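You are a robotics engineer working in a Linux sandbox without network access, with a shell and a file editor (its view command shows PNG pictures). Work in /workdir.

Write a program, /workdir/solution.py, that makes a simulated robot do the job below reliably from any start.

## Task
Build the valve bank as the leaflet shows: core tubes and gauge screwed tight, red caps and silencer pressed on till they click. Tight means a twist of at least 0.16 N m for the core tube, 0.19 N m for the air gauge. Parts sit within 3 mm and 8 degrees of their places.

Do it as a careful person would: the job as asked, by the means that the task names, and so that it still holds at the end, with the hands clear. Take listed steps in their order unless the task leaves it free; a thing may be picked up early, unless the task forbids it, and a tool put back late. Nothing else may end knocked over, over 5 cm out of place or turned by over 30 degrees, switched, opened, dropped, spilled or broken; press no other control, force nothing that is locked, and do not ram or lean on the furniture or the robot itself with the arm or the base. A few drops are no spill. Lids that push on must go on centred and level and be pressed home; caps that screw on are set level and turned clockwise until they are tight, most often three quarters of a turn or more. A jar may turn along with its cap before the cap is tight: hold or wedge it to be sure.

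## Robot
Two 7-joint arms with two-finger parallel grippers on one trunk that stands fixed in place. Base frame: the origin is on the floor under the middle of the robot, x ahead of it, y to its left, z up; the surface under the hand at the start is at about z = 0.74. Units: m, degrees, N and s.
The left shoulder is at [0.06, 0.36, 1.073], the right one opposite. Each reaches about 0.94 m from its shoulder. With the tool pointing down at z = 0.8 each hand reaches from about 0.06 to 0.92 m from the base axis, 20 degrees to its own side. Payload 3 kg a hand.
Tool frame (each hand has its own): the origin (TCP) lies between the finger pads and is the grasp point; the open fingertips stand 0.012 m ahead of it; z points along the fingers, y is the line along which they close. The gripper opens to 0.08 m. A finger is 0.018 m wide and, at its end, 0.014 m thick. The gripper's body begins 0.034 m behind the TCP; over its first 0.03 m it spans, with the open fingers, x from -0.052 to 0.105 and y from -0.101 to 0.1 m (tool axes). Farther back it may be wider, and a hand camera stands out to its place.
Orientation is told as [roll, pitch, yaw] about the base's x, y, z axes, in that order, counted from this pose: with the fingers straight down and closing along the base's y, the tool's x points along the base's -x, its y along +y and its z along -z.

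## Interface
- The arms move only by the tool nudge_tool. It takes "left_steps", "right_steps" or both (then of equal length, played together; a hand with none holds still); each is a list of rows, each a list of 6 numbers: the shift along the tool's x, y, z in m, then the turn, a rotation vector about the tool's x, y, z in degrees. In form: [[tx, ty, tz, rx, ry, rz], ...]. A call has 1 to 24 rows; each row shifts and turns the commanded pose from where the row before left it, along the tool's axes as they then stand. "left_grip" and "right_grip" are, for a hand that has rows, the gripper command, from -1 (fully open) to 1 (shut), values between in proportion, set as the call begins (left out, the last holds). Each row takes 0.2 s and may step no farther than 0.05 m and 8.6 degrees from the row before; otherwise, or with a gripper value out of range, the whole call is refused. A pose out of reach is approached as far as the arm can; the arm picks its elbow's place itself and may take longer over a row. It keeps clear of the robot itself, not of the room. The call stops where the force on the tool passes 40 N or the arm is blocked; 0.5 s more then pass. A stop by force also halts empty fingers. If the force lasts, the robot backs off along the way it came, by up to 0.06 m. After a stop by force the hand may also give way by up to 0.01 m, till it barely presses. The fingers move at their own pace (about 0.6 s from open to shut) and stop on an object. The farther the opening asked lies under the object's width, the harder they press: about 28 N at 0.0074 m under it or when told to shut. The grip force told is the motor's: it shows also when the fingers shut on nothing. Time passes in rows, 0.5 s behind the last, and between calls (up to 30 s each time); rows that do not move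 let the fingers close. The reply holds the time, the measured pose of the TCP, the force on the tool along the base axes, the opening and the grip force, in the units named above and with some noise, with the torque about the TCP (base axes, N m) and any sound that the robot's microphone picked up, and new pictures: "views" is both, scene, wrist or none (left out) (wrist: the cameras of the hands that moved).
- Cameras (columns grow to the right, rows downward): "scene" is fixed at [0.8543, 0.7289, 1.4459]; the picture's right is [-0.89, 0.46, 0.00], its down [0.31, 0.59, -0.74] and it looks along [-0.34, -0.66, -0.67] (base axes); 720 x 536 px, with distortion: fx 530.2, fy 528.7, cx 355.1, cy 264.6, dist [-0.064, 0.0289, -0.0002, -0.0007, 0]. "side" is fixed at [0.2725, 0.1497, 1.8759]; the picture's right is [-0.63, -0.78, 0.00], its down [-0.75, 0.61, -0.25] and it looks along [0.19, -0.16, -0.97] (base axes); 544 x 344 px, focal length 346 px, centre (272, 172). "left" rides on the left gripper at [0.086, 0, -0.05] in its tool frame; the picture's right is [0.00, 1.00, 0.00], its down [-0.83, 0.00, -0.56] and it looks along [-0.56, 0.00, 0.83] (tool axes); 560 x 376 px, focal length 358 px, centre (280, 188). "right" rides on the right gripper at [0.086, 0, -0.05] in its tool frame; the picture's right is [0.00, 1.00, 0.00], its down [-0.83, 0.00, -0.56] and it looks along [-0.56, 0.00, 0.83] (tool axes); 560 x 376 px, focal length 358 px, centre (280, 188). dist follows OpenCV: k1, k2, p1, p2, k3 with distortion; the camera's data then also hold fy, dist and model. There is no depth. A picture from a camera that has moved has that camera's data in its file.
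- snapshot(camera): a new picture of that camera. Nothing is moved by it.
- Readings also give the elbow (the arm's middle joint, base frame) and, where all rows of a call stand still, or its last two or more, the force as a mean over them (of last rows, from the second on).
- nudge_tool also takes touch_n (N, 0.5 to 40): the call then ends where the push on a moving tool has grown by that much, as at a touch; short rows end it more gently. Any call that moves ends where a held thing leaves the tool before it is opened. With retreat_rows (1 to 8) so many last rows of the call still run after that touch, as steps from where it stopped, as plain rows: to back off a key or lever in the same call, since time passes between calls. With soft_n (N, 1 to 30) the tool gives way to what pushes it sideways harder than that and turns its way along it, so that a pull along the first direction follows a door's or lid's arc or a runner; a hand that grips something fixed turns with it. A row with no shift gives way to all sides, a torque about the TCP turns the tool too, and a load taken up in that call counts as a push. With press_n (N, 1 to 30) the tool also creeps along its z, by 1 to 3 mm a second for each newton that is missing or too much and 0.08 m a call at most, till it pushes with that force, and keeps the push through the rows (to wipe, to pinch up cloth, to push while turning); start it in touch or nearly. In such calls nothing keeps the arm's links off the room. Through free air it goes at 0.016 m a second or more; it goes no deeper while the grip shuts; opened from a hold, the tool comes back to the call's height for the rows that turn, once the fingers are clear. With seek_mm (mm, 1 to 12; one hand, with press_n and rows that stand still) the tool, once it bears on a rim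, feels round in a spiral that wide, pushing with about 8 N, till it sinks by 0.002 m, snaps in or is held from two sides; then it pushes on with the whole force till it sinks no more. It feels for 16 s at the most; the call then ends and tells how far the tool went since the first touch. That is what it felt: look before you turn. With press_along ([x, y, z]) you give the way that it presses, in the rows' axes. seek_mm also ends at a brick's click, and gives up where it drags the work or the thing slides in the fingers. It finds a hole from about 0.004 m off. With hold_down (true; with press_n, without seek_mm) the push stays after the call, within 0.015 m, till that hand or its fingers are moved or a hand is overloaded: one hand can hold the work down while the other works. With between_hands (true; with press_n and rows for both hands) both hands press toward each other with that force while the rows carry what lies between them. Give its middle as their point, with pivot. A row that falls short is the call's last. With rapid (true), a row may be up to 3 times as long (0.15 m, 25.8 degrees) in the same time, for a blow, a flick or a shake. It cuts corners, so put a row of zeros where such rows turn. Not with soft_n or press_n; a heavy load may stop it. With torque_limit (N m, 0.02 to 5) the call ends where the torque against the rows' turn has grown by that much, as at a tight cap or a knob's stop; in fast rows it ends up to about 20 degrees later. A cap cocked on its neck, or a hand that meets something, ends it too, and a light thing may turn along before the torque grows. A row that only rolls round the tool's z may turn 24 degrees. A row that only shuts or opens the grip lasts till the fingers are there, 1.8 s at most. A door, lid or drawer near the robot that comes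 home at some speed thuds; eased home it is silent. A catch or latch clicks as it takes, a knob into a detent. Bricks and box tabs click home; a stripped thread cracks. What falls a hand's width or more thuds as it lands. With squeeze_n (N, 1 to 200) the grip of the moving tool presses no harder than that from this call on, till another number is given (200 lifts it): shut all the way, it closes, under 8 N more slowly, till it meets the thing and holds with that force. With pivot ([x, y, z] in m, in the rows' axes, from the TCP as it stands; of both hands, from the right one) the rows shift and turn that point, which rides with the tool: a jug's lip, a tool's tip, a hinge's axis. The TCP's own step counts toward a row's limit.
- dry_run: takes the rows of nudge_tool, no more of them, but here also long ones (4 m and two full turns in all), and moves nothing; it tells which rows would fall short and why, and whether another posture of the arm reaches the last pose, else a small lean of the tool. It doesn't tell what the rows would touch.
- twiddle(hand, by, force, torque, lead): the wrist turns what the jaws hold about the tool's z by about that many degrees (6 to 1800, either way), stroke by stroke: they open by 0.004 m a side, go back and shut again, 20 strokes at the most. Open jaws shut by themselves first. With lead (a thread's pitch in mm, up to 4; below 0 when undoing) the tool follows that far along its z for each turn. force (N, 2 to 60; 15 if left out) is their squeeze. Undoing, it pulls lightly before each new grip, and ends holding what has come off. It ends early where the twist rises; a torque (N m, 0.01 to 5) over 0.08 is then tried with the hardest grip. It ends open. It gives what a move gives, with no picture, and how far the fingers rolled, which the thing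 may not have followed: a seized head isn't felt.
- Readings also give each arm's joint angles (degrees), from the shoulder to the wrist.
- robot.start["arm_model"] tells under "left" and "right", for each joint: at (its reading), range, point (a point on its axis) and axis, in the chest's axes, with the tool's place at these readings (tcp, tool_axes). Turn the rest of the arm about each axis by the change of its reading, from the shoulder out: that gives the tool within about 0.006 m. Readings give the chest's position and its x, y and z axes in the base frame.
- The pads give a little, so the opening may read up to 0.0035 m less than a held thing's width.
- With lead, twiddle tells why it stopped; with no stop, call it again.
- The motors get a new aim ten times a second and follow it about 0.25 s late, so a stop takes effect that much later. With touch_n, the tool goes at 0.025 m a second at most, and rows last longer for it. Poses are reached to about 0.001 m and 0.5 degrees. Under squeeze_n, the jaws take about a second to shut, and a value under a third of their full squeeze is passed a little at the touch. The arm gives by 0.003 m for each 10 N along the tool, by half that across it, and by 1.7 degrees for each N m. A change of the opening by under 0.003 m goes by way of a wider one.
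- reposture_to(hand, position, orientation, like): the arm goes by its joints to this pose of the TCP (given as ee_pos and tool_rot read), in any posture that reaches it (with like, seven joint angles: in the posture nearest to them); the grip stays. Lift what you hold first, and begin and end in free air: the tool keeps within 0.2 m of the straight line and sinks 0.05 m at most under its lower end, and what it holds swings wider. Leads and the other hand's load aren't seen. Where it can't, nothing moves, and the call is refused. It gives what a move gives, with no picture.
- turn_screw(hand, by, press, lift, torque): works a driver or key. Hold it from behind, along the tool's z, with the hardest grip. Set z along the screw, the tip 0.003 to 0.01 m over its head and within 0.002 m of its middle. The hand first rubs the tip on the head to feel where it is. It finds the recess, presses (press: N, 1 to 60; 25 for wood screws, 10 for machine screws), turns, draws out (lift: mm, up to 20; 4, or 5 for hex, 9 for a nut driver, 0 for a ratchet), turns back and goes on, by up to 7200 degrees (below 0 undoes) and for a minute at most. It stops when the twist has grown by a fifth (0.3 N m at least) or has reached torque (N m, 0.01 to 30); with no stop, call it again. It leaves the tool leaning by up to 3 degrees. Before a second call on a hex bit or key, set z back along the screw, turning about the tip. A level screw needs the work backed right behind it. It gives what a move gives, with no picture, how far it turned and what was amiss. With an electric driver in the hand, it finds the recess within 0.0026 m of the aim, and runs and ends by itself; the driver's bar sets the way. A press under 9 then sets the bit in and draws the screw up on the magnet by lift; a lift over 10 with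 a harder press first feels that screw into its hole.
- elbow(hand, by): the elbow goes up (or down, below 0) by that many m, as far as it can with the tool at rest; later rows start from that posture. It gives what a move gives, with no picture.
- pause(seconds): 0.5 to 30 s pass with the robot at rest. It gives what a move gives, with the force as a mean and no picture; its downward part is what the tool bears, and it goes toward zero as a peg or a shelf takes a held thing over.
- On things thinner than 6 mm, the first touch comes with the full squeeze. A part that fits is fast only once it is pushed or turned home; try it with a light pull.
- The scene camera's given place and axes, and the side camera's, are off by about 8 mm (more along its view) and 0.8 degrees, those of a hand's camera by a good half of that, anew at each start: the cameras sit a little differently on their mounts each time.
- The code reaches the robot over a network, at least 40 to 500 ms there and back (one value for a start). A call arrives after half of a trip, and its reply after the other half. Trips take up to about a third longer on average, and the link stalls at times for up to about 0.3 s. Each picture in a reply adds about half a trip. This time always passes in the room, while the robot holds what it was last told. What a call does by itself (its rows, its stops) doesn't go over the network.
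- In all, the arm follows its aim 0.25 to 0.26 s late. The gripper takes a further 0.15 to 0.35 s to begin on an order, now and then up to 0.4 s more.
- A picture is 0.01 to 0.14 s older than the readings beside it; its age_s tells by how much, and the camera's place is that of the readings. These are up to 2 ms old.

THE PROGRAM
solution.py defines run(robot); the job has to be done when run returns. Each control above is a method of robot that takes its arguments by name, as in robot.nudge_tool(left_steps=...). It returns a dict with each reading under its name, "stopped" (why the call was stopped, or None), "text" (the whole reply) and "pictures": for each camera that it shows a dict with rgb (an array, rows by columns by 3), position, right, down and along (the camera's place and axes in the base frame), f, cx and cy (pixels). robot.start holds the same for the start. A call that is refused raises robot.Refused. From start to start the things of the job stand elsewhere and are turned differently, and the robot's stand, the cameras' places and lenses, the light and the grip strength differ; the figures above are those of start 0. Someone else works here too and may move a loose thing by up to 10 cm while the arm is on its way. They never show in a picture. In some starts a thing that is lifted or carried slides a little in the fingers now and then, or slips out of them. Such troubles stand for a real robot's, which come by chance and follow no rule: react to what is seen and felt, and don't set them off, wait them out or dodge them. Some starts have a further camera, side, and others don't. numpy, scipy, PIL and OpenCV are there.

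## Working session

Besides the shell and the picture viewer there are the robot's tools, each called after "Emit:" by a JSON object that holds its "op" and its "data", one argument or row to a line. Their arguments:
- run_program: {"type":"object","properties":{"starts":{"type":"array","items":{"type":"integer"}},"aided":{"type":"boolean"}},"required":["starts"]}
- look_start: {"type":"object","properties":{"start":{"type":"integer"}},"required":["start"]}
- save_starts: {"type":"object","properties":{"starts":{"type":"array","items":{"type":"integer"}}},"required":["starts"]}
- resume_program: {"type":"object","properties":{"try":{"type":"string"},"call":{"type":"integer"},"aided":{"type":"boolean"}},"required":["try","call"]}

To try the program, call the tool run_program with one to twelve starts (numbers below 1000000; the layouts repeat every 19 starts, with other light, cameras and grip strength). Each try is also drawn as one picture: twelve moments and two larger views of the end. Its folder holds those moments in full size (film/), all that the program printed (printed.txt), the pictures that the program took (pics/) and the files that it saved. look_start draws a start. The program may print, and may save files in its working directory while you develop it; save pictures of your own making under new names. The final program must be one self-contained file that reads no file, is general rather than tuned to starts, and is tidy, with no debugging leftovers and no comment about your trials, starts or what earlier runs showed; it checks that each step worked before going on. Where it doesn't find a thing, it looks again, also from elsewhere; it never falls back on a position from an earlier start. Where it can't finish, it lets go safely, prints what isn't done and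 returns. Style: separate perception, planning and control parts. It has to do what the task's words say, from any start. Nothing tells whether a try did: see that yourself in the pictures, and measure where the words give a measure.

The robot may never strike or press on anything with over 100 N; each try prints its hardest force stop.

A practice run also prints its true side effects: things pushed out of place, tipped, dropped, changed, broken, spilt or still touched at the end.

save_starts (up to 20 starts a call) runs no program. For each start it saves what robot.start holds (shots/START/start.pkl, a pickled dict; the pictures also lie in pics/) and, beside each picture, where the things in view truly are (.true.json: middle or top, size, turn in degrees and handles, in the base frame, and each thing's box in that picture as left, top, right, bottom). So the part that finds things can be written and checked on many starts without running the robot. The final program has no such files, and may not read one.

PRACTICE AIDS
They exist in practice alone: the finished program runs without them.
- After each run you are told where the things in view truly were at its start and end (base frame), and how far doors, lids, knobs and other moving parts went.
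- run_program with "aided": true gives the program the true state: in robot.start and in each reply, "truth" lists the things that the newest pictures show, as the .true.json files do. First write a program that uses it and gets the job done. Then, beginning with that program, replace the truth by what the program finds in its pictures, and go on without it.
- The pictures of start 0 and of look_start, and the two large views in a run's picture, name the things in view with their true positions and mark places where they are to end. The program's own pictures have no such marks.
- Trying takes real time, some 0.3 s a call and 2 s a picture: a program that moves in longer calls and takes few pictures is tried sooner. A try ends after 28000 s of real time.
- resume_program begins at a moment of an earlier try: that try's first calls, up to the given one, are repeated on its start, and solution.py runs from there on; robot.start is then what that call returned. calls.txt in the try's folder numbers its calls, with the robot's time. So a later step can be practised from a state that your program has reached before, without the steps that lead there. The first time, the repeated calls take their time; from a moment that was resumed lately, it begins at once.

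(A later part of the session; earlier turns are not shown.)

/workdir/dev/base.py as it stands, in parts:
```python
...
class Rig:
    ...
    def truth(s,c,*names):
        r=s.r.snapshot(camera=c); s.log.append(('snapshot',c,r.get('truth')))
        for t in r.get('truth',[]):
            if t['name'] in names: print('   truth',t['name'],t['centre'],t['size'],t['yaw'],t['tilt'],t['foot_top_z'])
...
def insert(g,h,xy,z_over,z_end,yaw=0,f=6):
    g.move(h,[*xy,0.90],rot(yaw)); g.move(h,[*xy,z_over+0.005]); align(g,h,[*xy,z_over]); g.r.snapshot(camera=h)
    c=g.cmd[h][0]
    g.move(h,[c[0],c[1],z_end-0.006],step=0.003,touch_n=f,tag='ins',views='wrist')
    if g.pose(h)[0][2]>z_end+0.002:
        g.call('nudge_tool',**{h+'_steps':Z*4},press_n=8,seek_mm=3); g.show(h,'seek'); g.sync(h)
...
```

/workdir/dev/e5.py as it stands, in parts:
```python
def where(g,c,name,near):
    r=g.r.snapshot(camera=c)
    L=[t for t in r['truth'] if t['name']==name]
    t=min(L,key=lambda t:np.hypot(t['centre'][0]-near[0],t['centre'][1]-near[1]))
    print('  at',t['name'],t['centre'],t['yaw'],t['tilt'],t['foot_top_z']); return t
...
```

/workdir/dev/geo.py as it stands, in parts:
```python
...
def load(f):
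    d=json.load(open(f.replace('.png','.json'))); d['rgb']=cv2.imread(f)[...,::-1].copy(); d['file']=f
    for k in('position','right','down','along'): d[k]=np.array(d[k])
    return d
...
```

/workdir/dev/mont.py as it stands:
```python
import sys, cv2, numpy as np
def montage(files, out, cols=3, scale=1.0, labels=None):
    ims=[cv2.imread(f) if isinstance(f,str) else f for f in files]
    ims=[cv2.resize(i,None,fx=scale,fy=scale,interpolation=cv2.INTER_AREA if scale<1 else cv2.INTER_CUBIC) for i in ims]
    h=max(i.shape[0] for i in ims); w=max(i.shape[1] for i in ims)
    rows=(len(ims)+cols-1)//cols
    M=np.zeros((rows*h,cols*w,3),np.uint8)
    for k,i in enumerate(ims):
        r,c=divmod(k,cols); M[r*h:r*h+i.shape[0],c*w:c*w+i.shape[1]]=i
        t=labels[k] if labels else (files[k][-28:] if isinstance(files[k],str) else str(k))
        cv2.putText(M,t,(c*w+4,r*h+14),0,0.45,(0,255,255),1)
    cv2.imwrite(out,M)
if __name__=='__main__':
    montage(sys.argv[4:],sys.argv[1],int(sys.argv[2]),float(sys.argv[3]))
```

```bash
cd /workdir; cat > dev/data.py <<'E'
import pickle,cv2,numpy as np,glob,sys
sys.path.insert(0,'/workdir/dev')
from mont import montage
from scipy.spatial.transform import Rotation as Rot
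def loadrun(f):
    D=pickle.load(open(f,'rb'))
    for d in D['data']:
        d['pic']['rgb']=cv2.imdecode(np.frombuffer(d['pic'].pop('png'),np.uint8),1)[...,::-1].copy()
    return D
RUNS=sorted(glob.glob('/workdir/runs/009_start*/data.pkl'))
E
python3 - <<'E'
import sys; sys.path.insert(0,'dev')
from data import *
R0=np.diag([-1.,1.,-1.])
for f in RUNS[:2]:
  D=loadrun(f)
  for d in D['data'][:26]:
    h=d['hand']; p=d['pic']; r=d['read'][h+'_tool_rot']; R=Rot.from_euler('xyz',r,degrees=True).as_matrix()@R0
    e=(np.array(p['position'])-np.array(d['read'][h+'_ee_pos'])-R@[0.086,0,-0.05])*1000
    Rc=np.c_[p['right'],p['down'],p['along']]
    w=Rot.from_matrix(Rc@(R@np.array([[0,1,0],[-0.8267,0,-0.5627],[-0.5627,0,0.8267]]).T).T).as_rotvec(degrees=True)
    print(h[0],d['tag'],d['read'][h+'_ee_pos'],r,'base',e.round(1),'tool',(R.T@e).round(1),w.round(2),p['age_s'])
D=loadrun(RUNS[3])
montage([d['pic']['rgb'][...,::-1] for d in D['data'][:16]],'view/m3.png',4,0.85)
E
```

```text
l survey [0.3297, 0.4698, 1.0005] [0.1, 0.2, 0.2] base [0.6 0.6 0.7] tool [-0.6  0.6 -0.7] [-0.01 -0.03 -0.02] 0.031
l survey [0.3309, 0.1493, 0.9987] [0.2, 0.2, 0.2] base [0.3 0.7 1.1] tool [-0.3  0.7 -1.1] [-0.08 -0.03 -0.03] 0.044
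l survey [0.481, -0.0015, 0.9996] [0.1, 0.2, 0.1] base [0.1 0.5 0.7] tool [-0.1  0.5 -0.7] [ 0.02 -0.02  0.06] 0.042
l survey [0.6292, 0.1498, 0.9984] [0.1, 0.2, 0.2] base [0.6 0.7 1.2] tool [-0.6  0.7 -1.2] [ 0.01 -0.   -0.02] 0.021
l survey [0.6301, 0.4701, 0.9985] [0.0, 0.1, 0.0] base [0.6 0.5 0.9] tool [-0.6  0.5 -1. ] [-0.   -0.02  0.03] 0.043
r survey [0.3303, -0.4701, 1.0005] [-0.1, 0.0, 0.1] base [-1.5  0.3  0.3] tool [ 1.5  0.3 -0.3] [-0.04 -0.08 -0.02] 0.047
r survey [0.3306, -0.1493, 1.0001] [-0.1, 0.0, 0.1] base [-1.5  0.2  0.2] tool [ 1.5  0.2 -0.2] [-0.06 -0.07 -0.01] 0.056
r survey [0.4799, -0.0003, 0.9991] [-0.1, 0.0, 0.1] base [-1.1  0.3  0.1] tool [ 1.1  0.3 -0.1] [-0.04 -0.06 -0.02] 0.035
r survey [0.629, -0.15, 0.9996] [-0.1, 0.0, 0.1] base [-1.6  0.2  0.5] tool [ 1.6  0.2 -0.5] [-0.04 -0.06  0.03] 0.023
r survey [0.6298, -0.4712, 1.0003] [-0.1, 0.0, 0.1] base [-1.7  0.3  0.1] tool [ 1.7  0.3 -0.1] [-0.03 -0.06 -0.02] 0.026
l cal [0.5635, -0.0259, 0.9291] [0.1, 0.1, 0.0] base [0.6 0.6 1. ] tool [-0.6  0.6 -1. ] [-0.08 -0.    0.01] 0.05
l cal [0.5637, -0.0255, 0.8989] [-0.1, 0.2, -89.9] base [1.  0.8 0.8] tool [ 0.8  1.  -0.8] [ 0.01 -0.07 -0.02] 0.03
l cal [0.5635, -0.0253, 0.9186] [-0.1, 0.2, -159.9] base [1.  0.7 1.1] tool [ 1.2 -0.3 -1.1] [-0.07 -0.13 -0.03] 0.029
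l cal [0.5639, 0.0352, 0.9484] [0.1, -11.8, -89.9] base [0.8 0.9 1.1] tool [ 0.6  0.8 -1.3] [-0.06 -0.08  0.01] 0.052
l cal [0.5637, -0.0048, 0.9088] [0.0, 0.2, 50.0] base [0.6 0.4 0.9] tool [-0.7 -0.1 -0.9] [-0.06 -0.09  0.04] 0.023
l cal [0.5838, 0.0201, 0.8782] [0.0, 20.1, -0.1] base [0.9 0.7 0.9] tool [-0.5  0.7 -1.1] [-0.04 -0.01  0.06] 0.045
l cal [0.564, 0.0349, 0.859] [0.1, 0.0, -0.2] base [0.7 0.9 1. ] tool [-0.7  0.9 -1. ] [-0.04 -0.04  0.04] 0.046
l close [0.403, 0.1491, 0.8291] [0.3, 0.1, -19.8] base [0.6 0.6 1. ] tool [-0.4  0.8 -0.9] [-0.06 -0.05  0.01] 0.047
l close [0.4396, 0.0693, 0.8493] [0.2, 0.0, 29.3] base [0.6 0.3 0.8] tool [-0.7 -0.  -0.8] [-0.02 -0.03  0.05] 0.037
l close [0.4507, 0.1533, 0.8797] [0.1, 0.0, 40.8] base [0.4 0.6 0.6] tool [-0.7  0.1 -0.6] [-0.04 -0.07 -0.01] 0.03
l close [0.5457, 0.4439, 0.8487] [0.0, 0.0, 44.8] base [0.6 0.2 1.1] tool [-0.6 -0.3 -1.1] [-0.   -0.04  0.04] 0.04
l close [0.6344, 0.3844, 0.8291] [0.0, 0.4, -11.8] base [0.7 0.8 0.7] tool [-0.6  0.9 -0.7] [-0.01 -0.09  0.08] 0.048
l close [0.6724, 0.0371, 0.8485] [-0.1, 0.1, -55.9] base [0.5 1.  0.7] tool [ 0.6  1.  -0.7] [-0.06 -0.01  0.04] 0.021
l close [0.6718, 0.4351, 0.8489] [0.0, 0.1, 35.5] base [0.7 0.3 0.9] tool [-0.8 -0.2 -1. ] [-0.04  0.01  0.05] 0.033
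l close [0.6974, 0.1333, 0.8493] [0.1, 0.3, -43.5] base [0.8 0.7 0.7] tool [-0.   1.1 -0.6] [-0.05 -0.05 -0.  ] 0.05
r cal [0.5626, -0.0252, 0.9323] [-0.1, 0.0, 0.1] base [-1.3  0.3  0.2] tool [ 1.3  0.3 -0.2] [-0.03 -0.05 -0.01] 0.04
l survey [0.3305, 0.4685, 1.0004] [-0.1, -0.2, 0.2] base [ 0.6 -0.1  0.8] tool [-0.6 -0.1 -0.8] [-0.04 -0.    0.01] 0.101
l survey [0.3296, 0.1484, 0.9995] [-0.1, -0.2, 0.1] base [ 0.3 -0.   0.9] tool [-0.3 -0.  -0.9] [-0.01 -0.    0.08] 0.105
l survey [0.4803, -0.0005, 0.9996] [0.0, -0.1, 0.2] base [0.4 0.3 0.8] tool [-0.4  0.3 -0.7] [0.03 0.07 0.01] 0.098
l survey [0.6301, 0.1494, 1.0007] [0.0, -0.1, 0.2] base [0.5 0.3 0.5] tool [-0.5  0.3 -0.4] [0.02 0.06 0.04] 0.093
l survey [0.629, 0.4688, 0.9997] [0.0, -0.1, 0.2] base [ 0.2 -0.1  1.1] tool [-0.2 -0.1 -1. ] [-0.    0.05  0.03] 0.084
r survey [0.3293, -0.4702, 0.9992] [0.1, -0.2, -0.1] base [-0.7  0.7  0.4] tool [ 0.7  0.7 -0.4] [-0.05  0.04  0.03] 0.098
r survey [0.3297, -0.15, 0.9987] [0.0, -0.2, -0.1] base [-0.7  0.5  0.7] tool [ 0.7  0.5 -0.7] [0.03 0.05 0.03] 0.09
r survey [0.4799, -0.0001, 0.9992] [0.0, -0.2, -0.1] base [-0.6  0.5  0.4] tool [ 0.6  0.5 -0.4] [0.04 0.06 0.01] 0.095
r survey [0.6288, -0.1504, 0.9994] [0.1, 0.0, 0.1] base [-0.7  0.4  0.6] tool [ 0.7  0.4 -0.6] [0.02 0.05 0.04] 0.088
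r survey [0.6309, -0.4694, 0.9999] [0.1, 0.0, 0.1] base [-0.9  0.3  0.3] tool [ 0.9  0.3 -0.3] [0.03 0.03 0.04] 0.102
l cal [0.5695, -0.0211, 0.9283] [0.0, -0.1, 0.2] base [0.3 0.2 0.9] tool [-0.3  0.2 -0.8] [0.01 0.06 0.06] 0.086
l cal [0.5704, -0.0215, 0.899] [0.1, 0.1, -89.8] base [0.6 0.4 0.9] tool [ 0.4  0.6 -0.8] [0.01 0.04 0.1 ] 0.099
l cal [0.5707, -0.0216, 0.9187] [0.1, 0.1, -159.9] base [0.8 0.2 0.9] tool [ 0.9  0.1 -0.8] [-0.04  0.03  0.05] 0.09
l cal [0.5698, 0.0387, 0.9487] [0.2, -11.9, -90.0] base [1.  0.5 0.8] tool [ 0.4  1.  -0.9] [-0.01  0.04  0.04] 0.104
l cal [0.5701, -0.0013, 0.9091] [-0.1, 0.3, 49.9] base [ 0.5 -0.3  0.9] tool [-0.1 -0.6 -0.9] [0.03 0.02 0.03] 0.104
l cal [0.5905, 0.0235, 0.8783] [0.0, 20.0, -0.2] base [0.6 0.2 0.8] tool [-0.3  0.2 -1. ] [0.05 0.07 0.08] 0.099
l cal [0.5706, 0.0384, 0.8592] [0.1, 0.2, 0.0] base [0.7 0.1 0.8] tool [-0.7  0.1 -0.8] [0.04 0.07 0.02] 0.092
l close [0.3825, 0.0489, 0.829] [0.2, 0.0, -36.7] base [0.8 0.1 0.9] tool [-0.5  0.6 -0.9] [0.01 0.07 0.08] 0.101
l close [0.4326, 0.2943, 0.8503] [0.2, 0.0, -28.9] base [0.5 0.1 0.3] tool [-0.4  0.3 -0.3] [-0.01  0.01  0.09] 0.089
l close [0.4724, 0.0018, 0.8492] [0.1, 0.0, 43.5] base [ 0.5 -0.   0.7] tool [-0.4 -0.4 -0.7] [ 0.02 -0.01  0.08] 0.089
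l close [0.6666, 0.3795, 0.8492] [-0.1, 0.2, -19.2] base [0.4 0.5 0.7] tool [-0.2  0.6 -0.7] [-0.01  0.07  0.04] 0.107
l close [0.6933, 0.279, 0.8497] [-0.2, 0.0, -67.7] base [0.6 0.3 0.7] tool [ 0.   0.6 -0.7] [0.02 0.02 0.04] 0.095
l close [0.6972, 0.4863, 0.8802] [-0.2, 0.1, 3.1] base [0.5 0.2 0.7] tool [-0.5  0.1 -0.7] [-0.02 -0.01  0.02] 0.116
l close [0.6991, 0.0853, 0.8483] [0.0, -0.1, -47.0] base [0.6 0.3 0.9] tool [-0.2  0.7 -0.8] [0.02 0.1  0.01] 0.103
r cal [0.57, -0.0194, 0.93] [0.1, 0.0, 0.1] base [-0.8  0.4  0.2] tool [ 0.8  0.4 -0.2] [-0.04  0.02  0.08] 0.1
r cal [0.57, -0.019, 0.9002] [0.0, 0.0, 89.9] base [-0.8  0.2  0.3] tool [-0.2  0.9 -0.3] [-0.   -0.01  0.08] 0.113
```

View /workdir/view/m3.png

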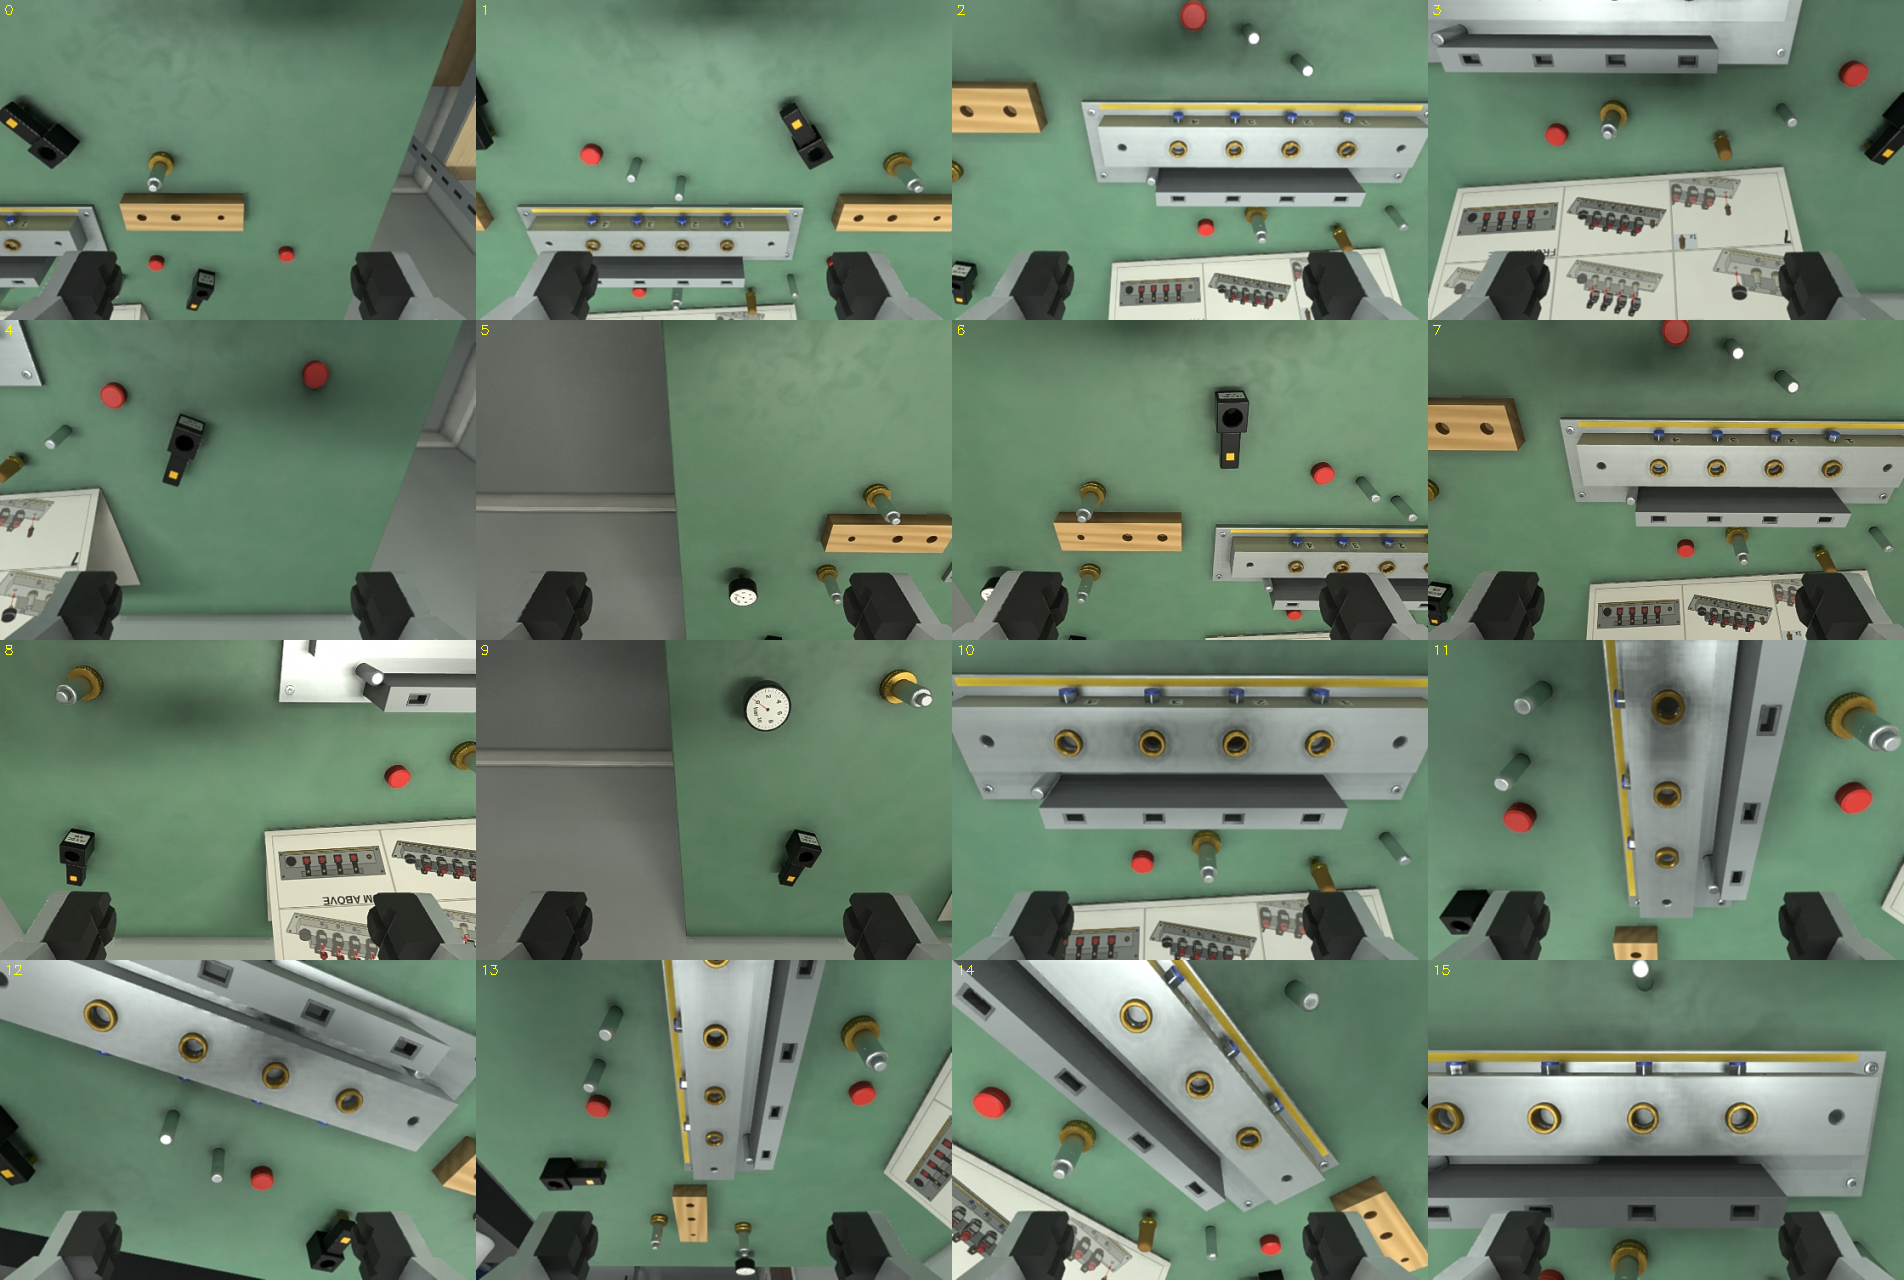

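```bash
cd /workdir
python3 - <<'E'
import sys; sys.path.insert(0,'dev')
from data import *
import geo
ims=[]
D=loadrun(RUNS[7])
for D in (loadrun(RUNS[0]),loadrun(RUNS[7]),loadrun(RUNS[5])):
  n=0
  for d in D['data']:
    if d['tag']=='close' and d['read'][d['hand']+'_ee_pos'][2]<0.835 and n<6:
        im=d['pic']['rgb'][...,::-1]; n+=1
        ims.append(cv2.resize(im[130:350,180:380],None,fx=2,fy=2,interpolation=cv2.INTER_CUBIC))
montage(ims[:12],'view/m4.png',4,1)
E
ls runs/007_start0/pics | grep png | tr '\n' ' '
```

```text
000_left.png 000_right.png 000_scene.png 000_side.png 003_left.png 007_left.png 008_left.png 014_left.png 015_left.png 022_left.png 028_left.png 029_left.png 035_left.png 036_left.png 041_left.png 048_left.png 054_left.png 061_left.png 067_left.png 074_left.png 080_left.png 090_left.png 096_left.png 102_left.png 108_left.png 114_left.png 120_left.png 127_left.png 133_left.png 134_left.png 135_left.png 143_left.png 144_left.png 146_left.png 149_left.png 150_left.png 153_left.png 156_left.png 157_left.png 163_left.png 164_left.png 171_left.png 172_left.png 175_left.png 182_left.png 183_left.png 190_left.png 191_left.png 198_left.png 199_left.png 203_right.png 210_right.png 211_right.png 219_right.png 220_right.png 221_right.png 223_right.png 228_right.png 234_right.png 240_right.png 245_right.png 251_right.png 256_right.png 261_right.png 266_right.png 272_right.png 277_right.png 282_right.png 287_right.png 
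```

View /workdir/view/m4.png

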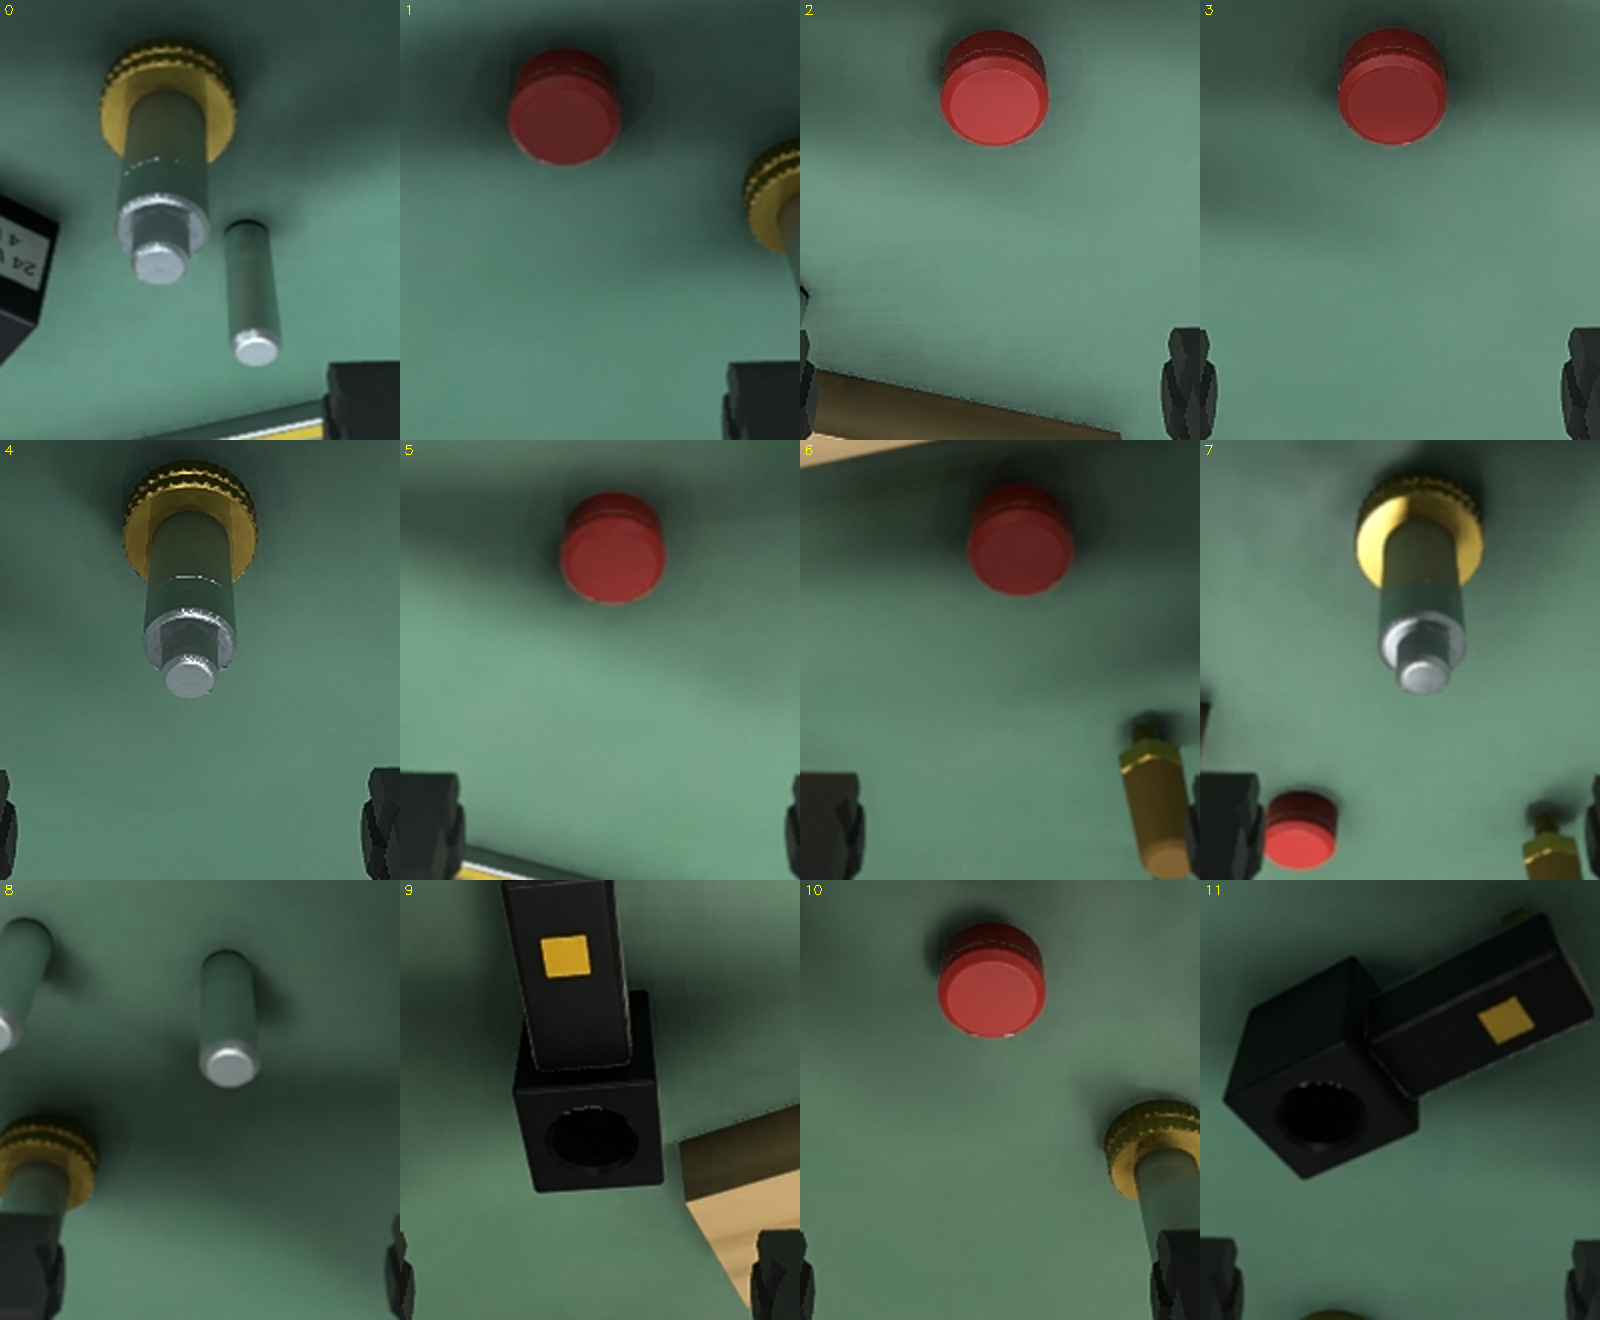

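```bash
cd /workdir; python3 - <<'E'
import json,glob,numpy as np,pickle
T={}
for s in range(19):
    L=[]
    for f in glob.glob(f'shots/{s}/pics/*.true.json'):
        for t in json.load(open(f))['things']:
            if not any(t['name']==k['name'] and t['centre']==k['centre'] for k in L): L.append(t)
    T[s]=L
    print(s,len(L),[(t['name'][-7:],t['centre'],t['tilt'],t['yaw'],t['foot_top_z']) for t in L if t['tilt'] or t['foot_top_z'][0]>0.741],'|',[(t['name'][-5:],t['centre'][:2]) for t in L if t['name'] in('air gauge','exhaust silencer')])
pickle.dump(T,open('dev/truth.pkl','wb'))
import sys; sys.path.insert(0,'dev')
from data import *
ims=[cv2.imread(f'runs/007_start0/pics/{n}.png') for n in('182_left','190_left','191_left','203_right','211_right','219_right')]
D=loadrun(RUNS[4])
ims+=[D['data'][i]['pic']['rgb'][...,::-1] for i in(5,6,9)]
montage(ims,'view/m5.png',3,1)
E
```

```text
0 16 [] | []
1 16 [] | []
2 16 [('plunger', [0.597, -0.199, 0.767], 0, 158.0, [0.748, 0.786])] | []
3 16 [] | []
4 16 [] | []
5 16 [('plunger', [0.533, 0.106, 0.767], 0, -155.0, [0.748, 0.786])] | []
6 16 [] | []
7 16 [] | []
8 16 [('plunger', [0.607, -0.041, 0.767], 0, -46.0, [0.748, 0.786])] | [('gauge', [0.634, -0.426])]
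9 16 [] | []
10 16 [] | []
11 16 [] | []
12 16 [] | []
13 16 [('plunger', [0.718, 0.403, 0.746], 90, -177.0, [0.739, 0.753])] | []
14 16 [] | []
15 16 [('plunger', [0.536, -0.173, 0.767], 0, 67.0, [0.748, 0.786])] | []
16 16 [] | []
17 16 [] | []
18 16 [] | []
```

View /workdir/view/m5.png

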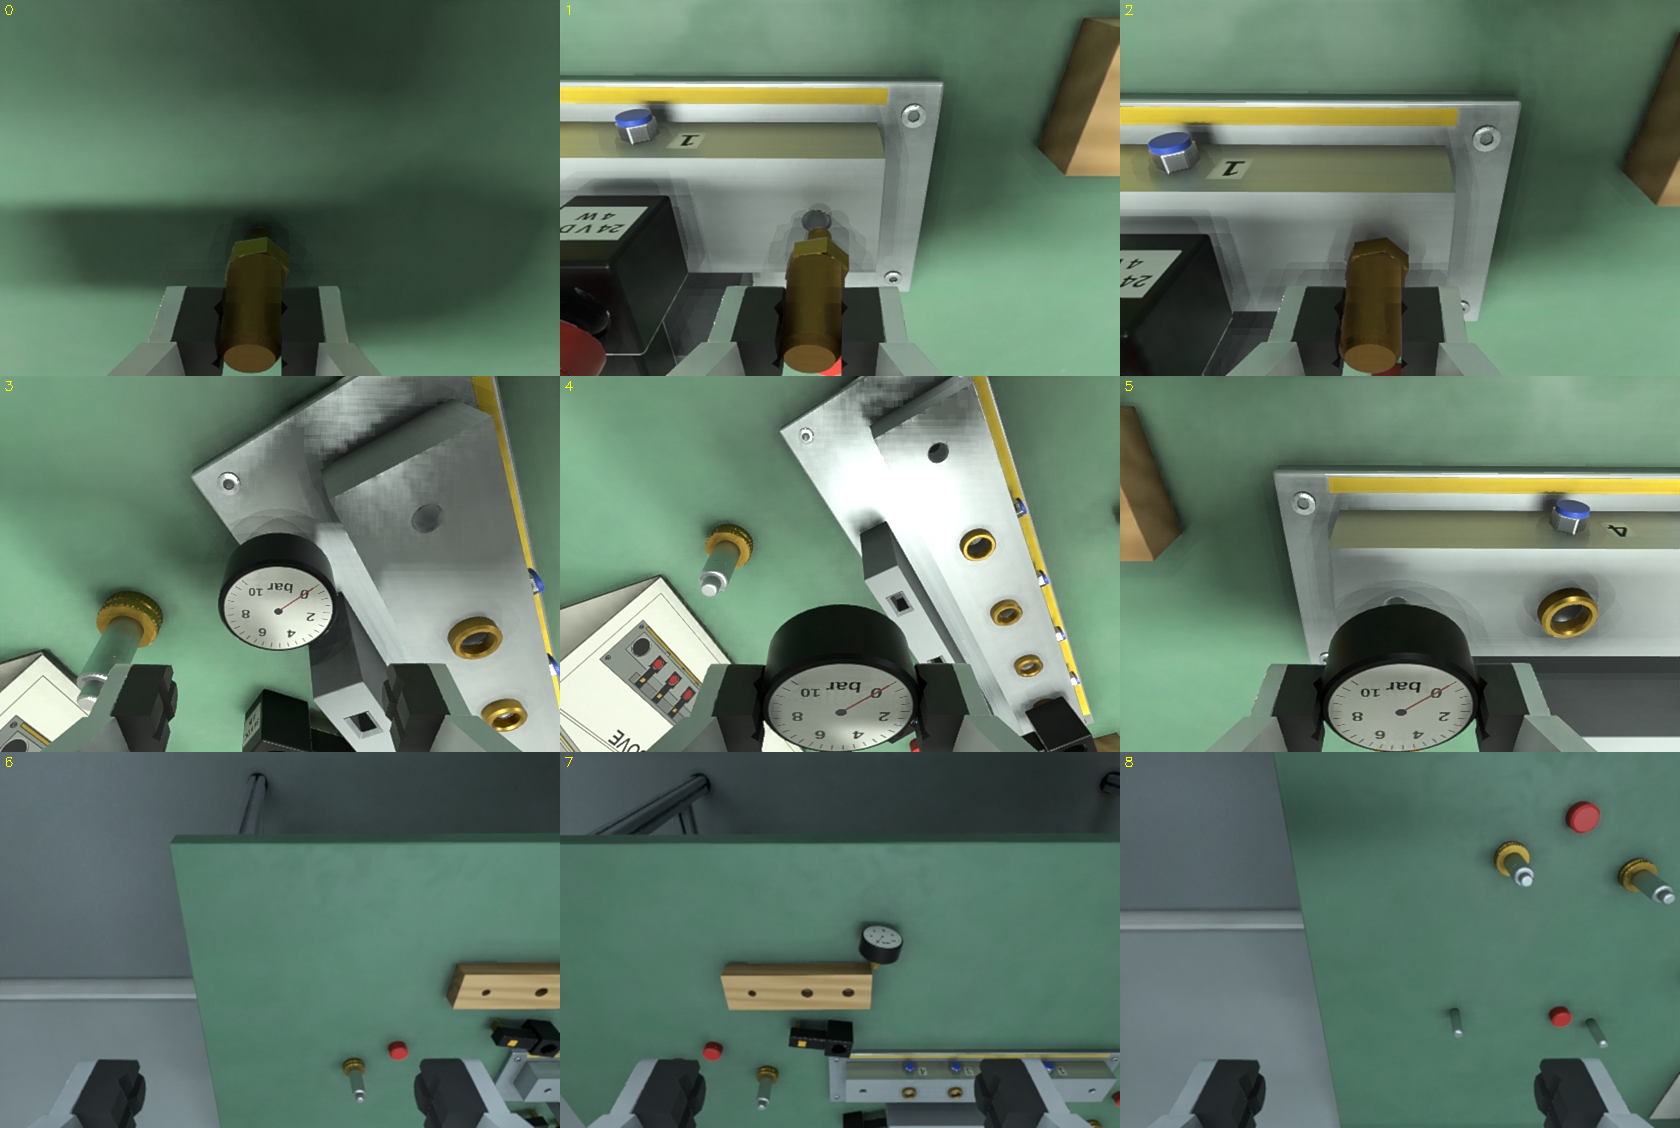

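```bash
mkdir -p /workdir/src; cd /workdir; cat > src/10_geometry.py <<'E'
"""Builds the valve bank of the leaflet with two arms and their hand cameras.

The file has five sections: geometry, the shapes of the things, perception, planning, and control
with the job itself. Lengths are in metres, angles in degrees, poses are 4 x 4 matrices.
"""
import itertools
from dataclasses import dataclass, field
from functools import cached_property

import cv2
import numpy as np
from scipy.optimize import least_squares
from scipy.spatial import ConvexHull
from scipy.spatial.transform import Rotation

# ======================================================================================
# Geometry
# ======================================================================================

MM = 0.001
UP = np.array([0.0, 0.0, 1.0])
FINGERS_DOWN = np.diag([-1.0, 1.0, -1.0])


def unit(v):
    return v / np.maximum(np.linalg.norm(v, axis=-1, keepdims=True), 1e-12)


def wrap(angle):
    return (angle + 180.0) % 360.0 - 180.0


def heading(v):
    return np.degrees(np.arctan2(v[1], v[0]))


def angle_between(a, b):
    return np.degrees(np.arccos(np.clip(unit(a) @ unit(b), -1.0, 1.0)))


def turn(x=0.0, y=0.0, z=0.0):
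    """Rotation matrix of a rotation vector in degrees."""
    return cv2.Rodrigues(np.radians([x, y, z]))[0]


def swing(a, b):
    """The least rotation that takes direction a to direction b."""
    axis = np.cross(a, b)
    if np.linalg.norm(axis) < 1e-9:
        axis = np.cross(a, [0.3, 0.5, 0.8])
    return turn(*unit(axis) * angle_between(a, b))


def pose(position=(0.0, 0.0, 0.0), rotation=np.eye(3)):
    T = np.eye(4)
    T[:3, :3], T[:3, 3] = rotation, position
    return T


def inverse(T):
    return pose(-T[:3, :3].T @ T[:3, 3], T[:3, :3].T)


def apply(T, points):
    return np.asarray(points) @ T[:3, :3].T + T[:3, 3]


def shifted(T, offset):
    return pose(T[:3, 3] + offset, T[:3, :3])


def at_height(T, z):
    return shifted(T, (z - T[2, 3]) * UP)


def attitude(yaw=0.0, pitch=0.0, roll=0.0):
    """Tool axes; with a pitch below zero the fingers point ahead and the camera rises."""
    return turn(z=yaw) @ turn(y=pitch) @ turn(x=roll) @ FINGERS_DOWN


def lean_and_spin(R):
    """Splits tool axes into a lean from the vertical (rotation vector) and a turn about it."""
    lean = swing(-UP, R[:, 2])
    return Rotation.from_matrix(lean).as_rotvec(degrees=True), heading(-(lean.T @ R)[:, 0])


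def flat_distance(a, b):
    return float(np.hypot(a[0] - b[0], a[1] - b[1]))


class Solid:
    """A convex body of one colour."""

    def __init__(self, corners, colour):
        hull = ConvexHull(corners)
        self.hull, self.colour = hull, colour
        self.corners = hull.points[hull.vertices]
        planes = hull.equations[np.unique(hull.equations.round(6), axis=0, return_index=True)[1]]
        self.normals, self.offsets = planes[:, :3], planes[:, 3]

    def distance(self, points):
        """How far points lie outside the nearest face's plane (below zero inside)."""
        return (points @ self.normals.T + self.offsets).max(axis=-1)

    def hides(self, points, eye):
        """Which of the points are behind this body, seen from the eye."""
        start = points @ self.normals.T + self.offsets + 0.3 * MM
        end = self.normals @ eye + self.offsets + 0.3 * MM
        share = start / np.where(start == end, 1e-12, start - end)
        enter = np.where(start > 0, np.where(end > 0, 2.0, share), 0.0).max(axis=1)
        leave = np.where((start <= 0) & (end > 0), share, 1.0).min(axis=1)
        return enter < leave

    def surface(self, spacing):
        """Evenly strewn surface points with their normals."""
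        a, b, c = (self.hull.points[self.hull.simplices[:, k]] for k in range(3))
        area = np.cumsum(np.linalg.norm(np.cross(b - a, c - a), axis=1) / 2)
        count = max(1, round(area[-1] / spacing ** 2))
        face = np.searchsorted(area, (np.arange(count) + 0.5) * area[-1] / count)
        s, t = ((np.arange(count)[:, None] * [0.7548777, 0.5698403] + 0.5) % 1).T[:, :, None]
        s = np.sqrt(s)
        return (1 - s) * a[face] + s * (1 - t) * b[face] + s * t * c[face], self.hull.equations[face, :3]

    def edges(self, spacing):
        """Rows of point, direction, the two faces' normals and length, along all edges."""
        rows, hull = [], self.hull
        for i, k in itertools.product(range(len(hull.simplices)), range(3)):
            j = hull.neighbors[i, k]
            n1, n2 = hull.equations[[i, j], :3]
            if i < j and n1 @ n2 < 0.9999:
                a, b = hull.points[np.delete(hull.simplices[i], k)]
                length = np.linalg.norm(b - a)
                count = max(1, round(length / spacing))
                rows += [[*a + (b - a) * (m + 0.5) / count, *unit(b - a), *n1, *n2, length / count]
                         for m in range(count)]
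        return np.array(rows)


def box(x, y, z, colour=None):
    """A box from its three ranges in millimetres."""
    return Solid(np.array(list(itertools.product(x, y, z))) * MM, colour)


def drum(profile, colour=None, at=(0, 0), sides=20):
    """A body of revolution about z from (radius, height) pairs in millimetres."""
    angles = np.arange(sides) * 2 * np.pi / sides
    rings = [(at[0] + r * np.cos(a), at[1] + r * np.sin(a), z) for r, z in profile for a in angles]
    return Solid(np.array(rings) * MM, colour)


class Shape:
    """A rigid thing made of solids, sampled for comparing with pictures and for clearance."""

    def __init__(self, *solids, spacing=2.5 * MM):
        self.solids, self.spacing = solids, spacing
        self.corners = np.vstack([s.corners for s in solids])
        self.middle = (self.corners.min(axis=0) + self.corners.max(axis=0)) / 2
        self.radius = np.linalg.norm(self.corners - self.middle, axis=1).max()

    def distance(self, points):
        return np.min([s.distance(points) for s in self.solids], axis=0)

    def hides(self, points, eye):
        return np.any([s.hides(points, eye) for s in self.solids], axis=0)

    @cached_property
    def surface(self):
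        """Points, normals and colours of the outer surface."""
        samples = [s.surface(self.spacing) for s in self.solids]
        points, normals = (np.vstack(column) for column in zip(*samples))
        colours = np.concatenate([[s.colour or 0] * len(p) for s, (p, _) in zip(self.solids, samples)])
        outer = self.distance(points + 0.1 * MM * normals) > 0
        return points[outer], normals[outer], colours[outer]

    @cached_property
    def edges(self):
        return np.vstack([s.edges(self.spacing) for s in self.solids])

    @cached_property
    def cloud(self):
        return np.vstack([self.surface[0], self.edges[::2, :3], self.corners])
E
cat > dev/colstat.py <<'E'
import sys; sys.path.insert(0,'dev')
from data import *
import pickle
# white balance per camera, table stats
for f in RUNS:
    D=loadrun(f); out=[]
    for d in D['data'][:10]:
        im=d['pic']['rgb'][:280].astype(np.float32)+1
        L=np.log(im); a=L[...,0]-L[...,1]; b=L[...,2]-L[...,1]
        m=(a+b<-0.3)&(a<-0.15)&(b<0.03)
        out.append((round(m.mean(),2),*np.round(np.median(im[m],0)).astype(int).tolist(),round(float(np.median(a[m])),2),round(float(np.median(b[m])),2)))
    print(f[-20:-9],*[str(o).replace('np.float64','') for o in (out[1],out[3],out[4],out[6],out[8],out[9])])
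E
python3 dev/colstat.py
```

```text
009_start19 ((0.87), 95, 138, 123, -0.36, -0.11) ((0.67), 89, 130, 114, -0.37, -0.13) ((0.65), 87, 127, 112, -0.37, -0.12) ((0.85), 99, 137, 120, -0.32, -0.13) ((0.64), 88, 125, 108, -0.35, -0.15) ((0.75), 99, 140, 120, -0.33, -0.14)
009_start21 ((0.87), 88, 122, 100, -0.32, -0.2) ((0.64), 76, 107, 87, -0.33, -0.21) ((0.67), 86, 119, 97, -0.32, -0.2) ((0.88), 101, 141, 115, -0.32, -0.2) ((0.62), 82, 115, 93, -0.35, -0.21) ((0.73), 88, 124, 100, -0.34, -0.21)
009_start24 ((0.89), 99, 142, 121, -0.36, -0.16) ((0.71), 85, 124, 103, -0.37, -0.18) ((0.68), 83, 120, 101, -0.36, -0.17) ((0.88), 89, 124, 106, -0.33, -0.16) ((0.61), 76, 108, 91, -0.35, -0.17) ((0.67), 80, 114, 96, -0.34, -0.16)
009_start27 ((0.86), 115, 154, 125, -0.28, -0.2) ((0.56), 90, 121, 99, -0.3, -0.21) ((0.77), 91, 123, 100, -0.29, -0.21) ((0.88), 111, 142, 112, -0.25, -0.24) ((0.76), 102, 135, 105, -0.27, -0.25) ((0.56), 97, 126, 99, -0.26, -0.24)
009_start29 ((0.69), 102, 137, 115, -0.3, -0.18) ((0.61), 94, 128, 106, -0.3, -0.18) ((0.67), 92, 123, 103, -0.29, -0.18) ((0.66), 83, 122, 106, -0.38, -0.14) ((0.7), 76, 112, 97, -0.38, -0.13) ((0.66), 82, 120, 105, -0.37, -0.13)
009_start32 ((0.89), 82, 116, 95, -0.34, -0.19) ((0.5), 79, 113, 93, -0.35, -0.19) ((0.71), 75, 106, 87, -0.34, -0.19) ((0.87), 99, 134, 112, -0.31, -0.19) ((0.6), 87, 121, 99, -0.32, -0.19) ((0.52), 86, 116, 97, -0.3, -0.18)
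009_start34 ((0.87), 108, 142, 120, -0.28, -0.17) ((0.71), 99, 134, 110, -0.29, -0.18) ((0.56), 105, 141, 117, -0.28, -0.17) ((0.86), 114, 147, 122, -0.25, -0.19) ((0.61), 93, 125, 100, -0.28, -0.21) ((0.79), 106, 141, 114, -0.27, -0.2)
009_start36 ((0.83), 99, 136, 114, -0.3, -0.17) ((0.64), 98, 136, 112, -0.31, -0.18) ((0.61), 95, 130, 109, -0.3, -0.18) ((0.86), 115, 153, 123, -0.28, -0.21) ((0.61), 100, 136, 108, -0.29, -0.22) ((0.65), 101, 134, 107, -0.29, -0.22)
009_start37 ((0.9), 110, 156, 134, -0.34, -0.14) ((0.76), 107, 151, 130, -0.34, -0.15) ((0.5), 106, 149, 128, -0.33, -0.14) ((0.87), 85, 119, 99, -0.32, -0.18) ((0.57), 78, 112, 92, -0.34, -0.19) ((0.81), 79, 112, 92, -0.33, -0.19)
```

```bash
cd /workdir; cat > dev/colstat.py <<'E'
import sys; sys.path.insert(0,'dev')
from data import *
N=450
H=np.zeros((3,N,N)); S=np.zeros((3,N,N,3))
for f in RUNS:
    D=loadrun(f)
    for d in D['data']:
        im=cv2.GaussianBlur(d['pic']['rgb'][:285].astype(np.float32),(0,0),0.6)
        L=np.log(im+1); a=L[...,0]-L[...,1]; b=L[...,2]-L[...,1]
        m=(a+b<-0.3)&(a<-0.15)&(b<0.03)
        if m.mean()<0.1: continue
        im=im/np.median(im[m],0)*[95,131,110]
        L=np.log(im+8); a=L[...,0]-L[...,1]; b=L[...,2]-L[...,1]; v=im.max(2)
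        for k,(x,y) in enumerate((( (a+0.6)/2.0,(0.5-b)/2.2),((a+0.6)/2.0,1-v/300),((b+1.7)/2.2,1-v/300))):
            i=(np.clip(y,0,.999)*N).astype(int).ravel(); j=(np.clip(x,0,.999)*N).astype(int).ravel()
            np.add.at(H[k],(i,j),1); np.add.at(S[k],(i,j),im.reshape(-1,3))
ims=[]
for k in range(3):
    c=S[k]/np.maximum(H[k],1)[...,None]; w=np.clip(np.log10(H[k]+1)/3,0,1)[...,None]
    ims.append(np.ascontiguousarray(np.clip(c*w+255*(1-w),0,255).astype(np.uint8)[...,::-1]))
    ims.append(cv2.applyColorMap((np.clip(np.log10(H[k]+1)/4.5,0,1)*255).astype(np.uint8),cv2.COLORMAP_JET))
for k,im in enumerate(ims):
    k//=2
    for t in np.arange(-1.6,1.5,0.2):
        x=int(((t+0.6)/2.0 if k<2 else (t+1.7)/2.2)*N); cv2.line(im,(x,N-8),(x,N),(0,0,0)); cv2.putText(im,'%.1f'%t,(x-12,N-10),0,0.33,(0,0,0) )
        if k==0: y=int((0.5-t)/2.2*N); cv2.putText(im,'%.1f'%t,(0,y+4),0,0.33,(0,0,0))
    if k: 
        for v in range(0,300,25): cv2.putText(im,str(v),(0,int((1-v/300)*N)+4),0,0.33,(0,0,0))
montage([ims[i] for i in(0,2,4,1,3,5)],'view/m6.png',3,1.3)
E
python3 dev/colstat.py
```

```text
(no output)
```

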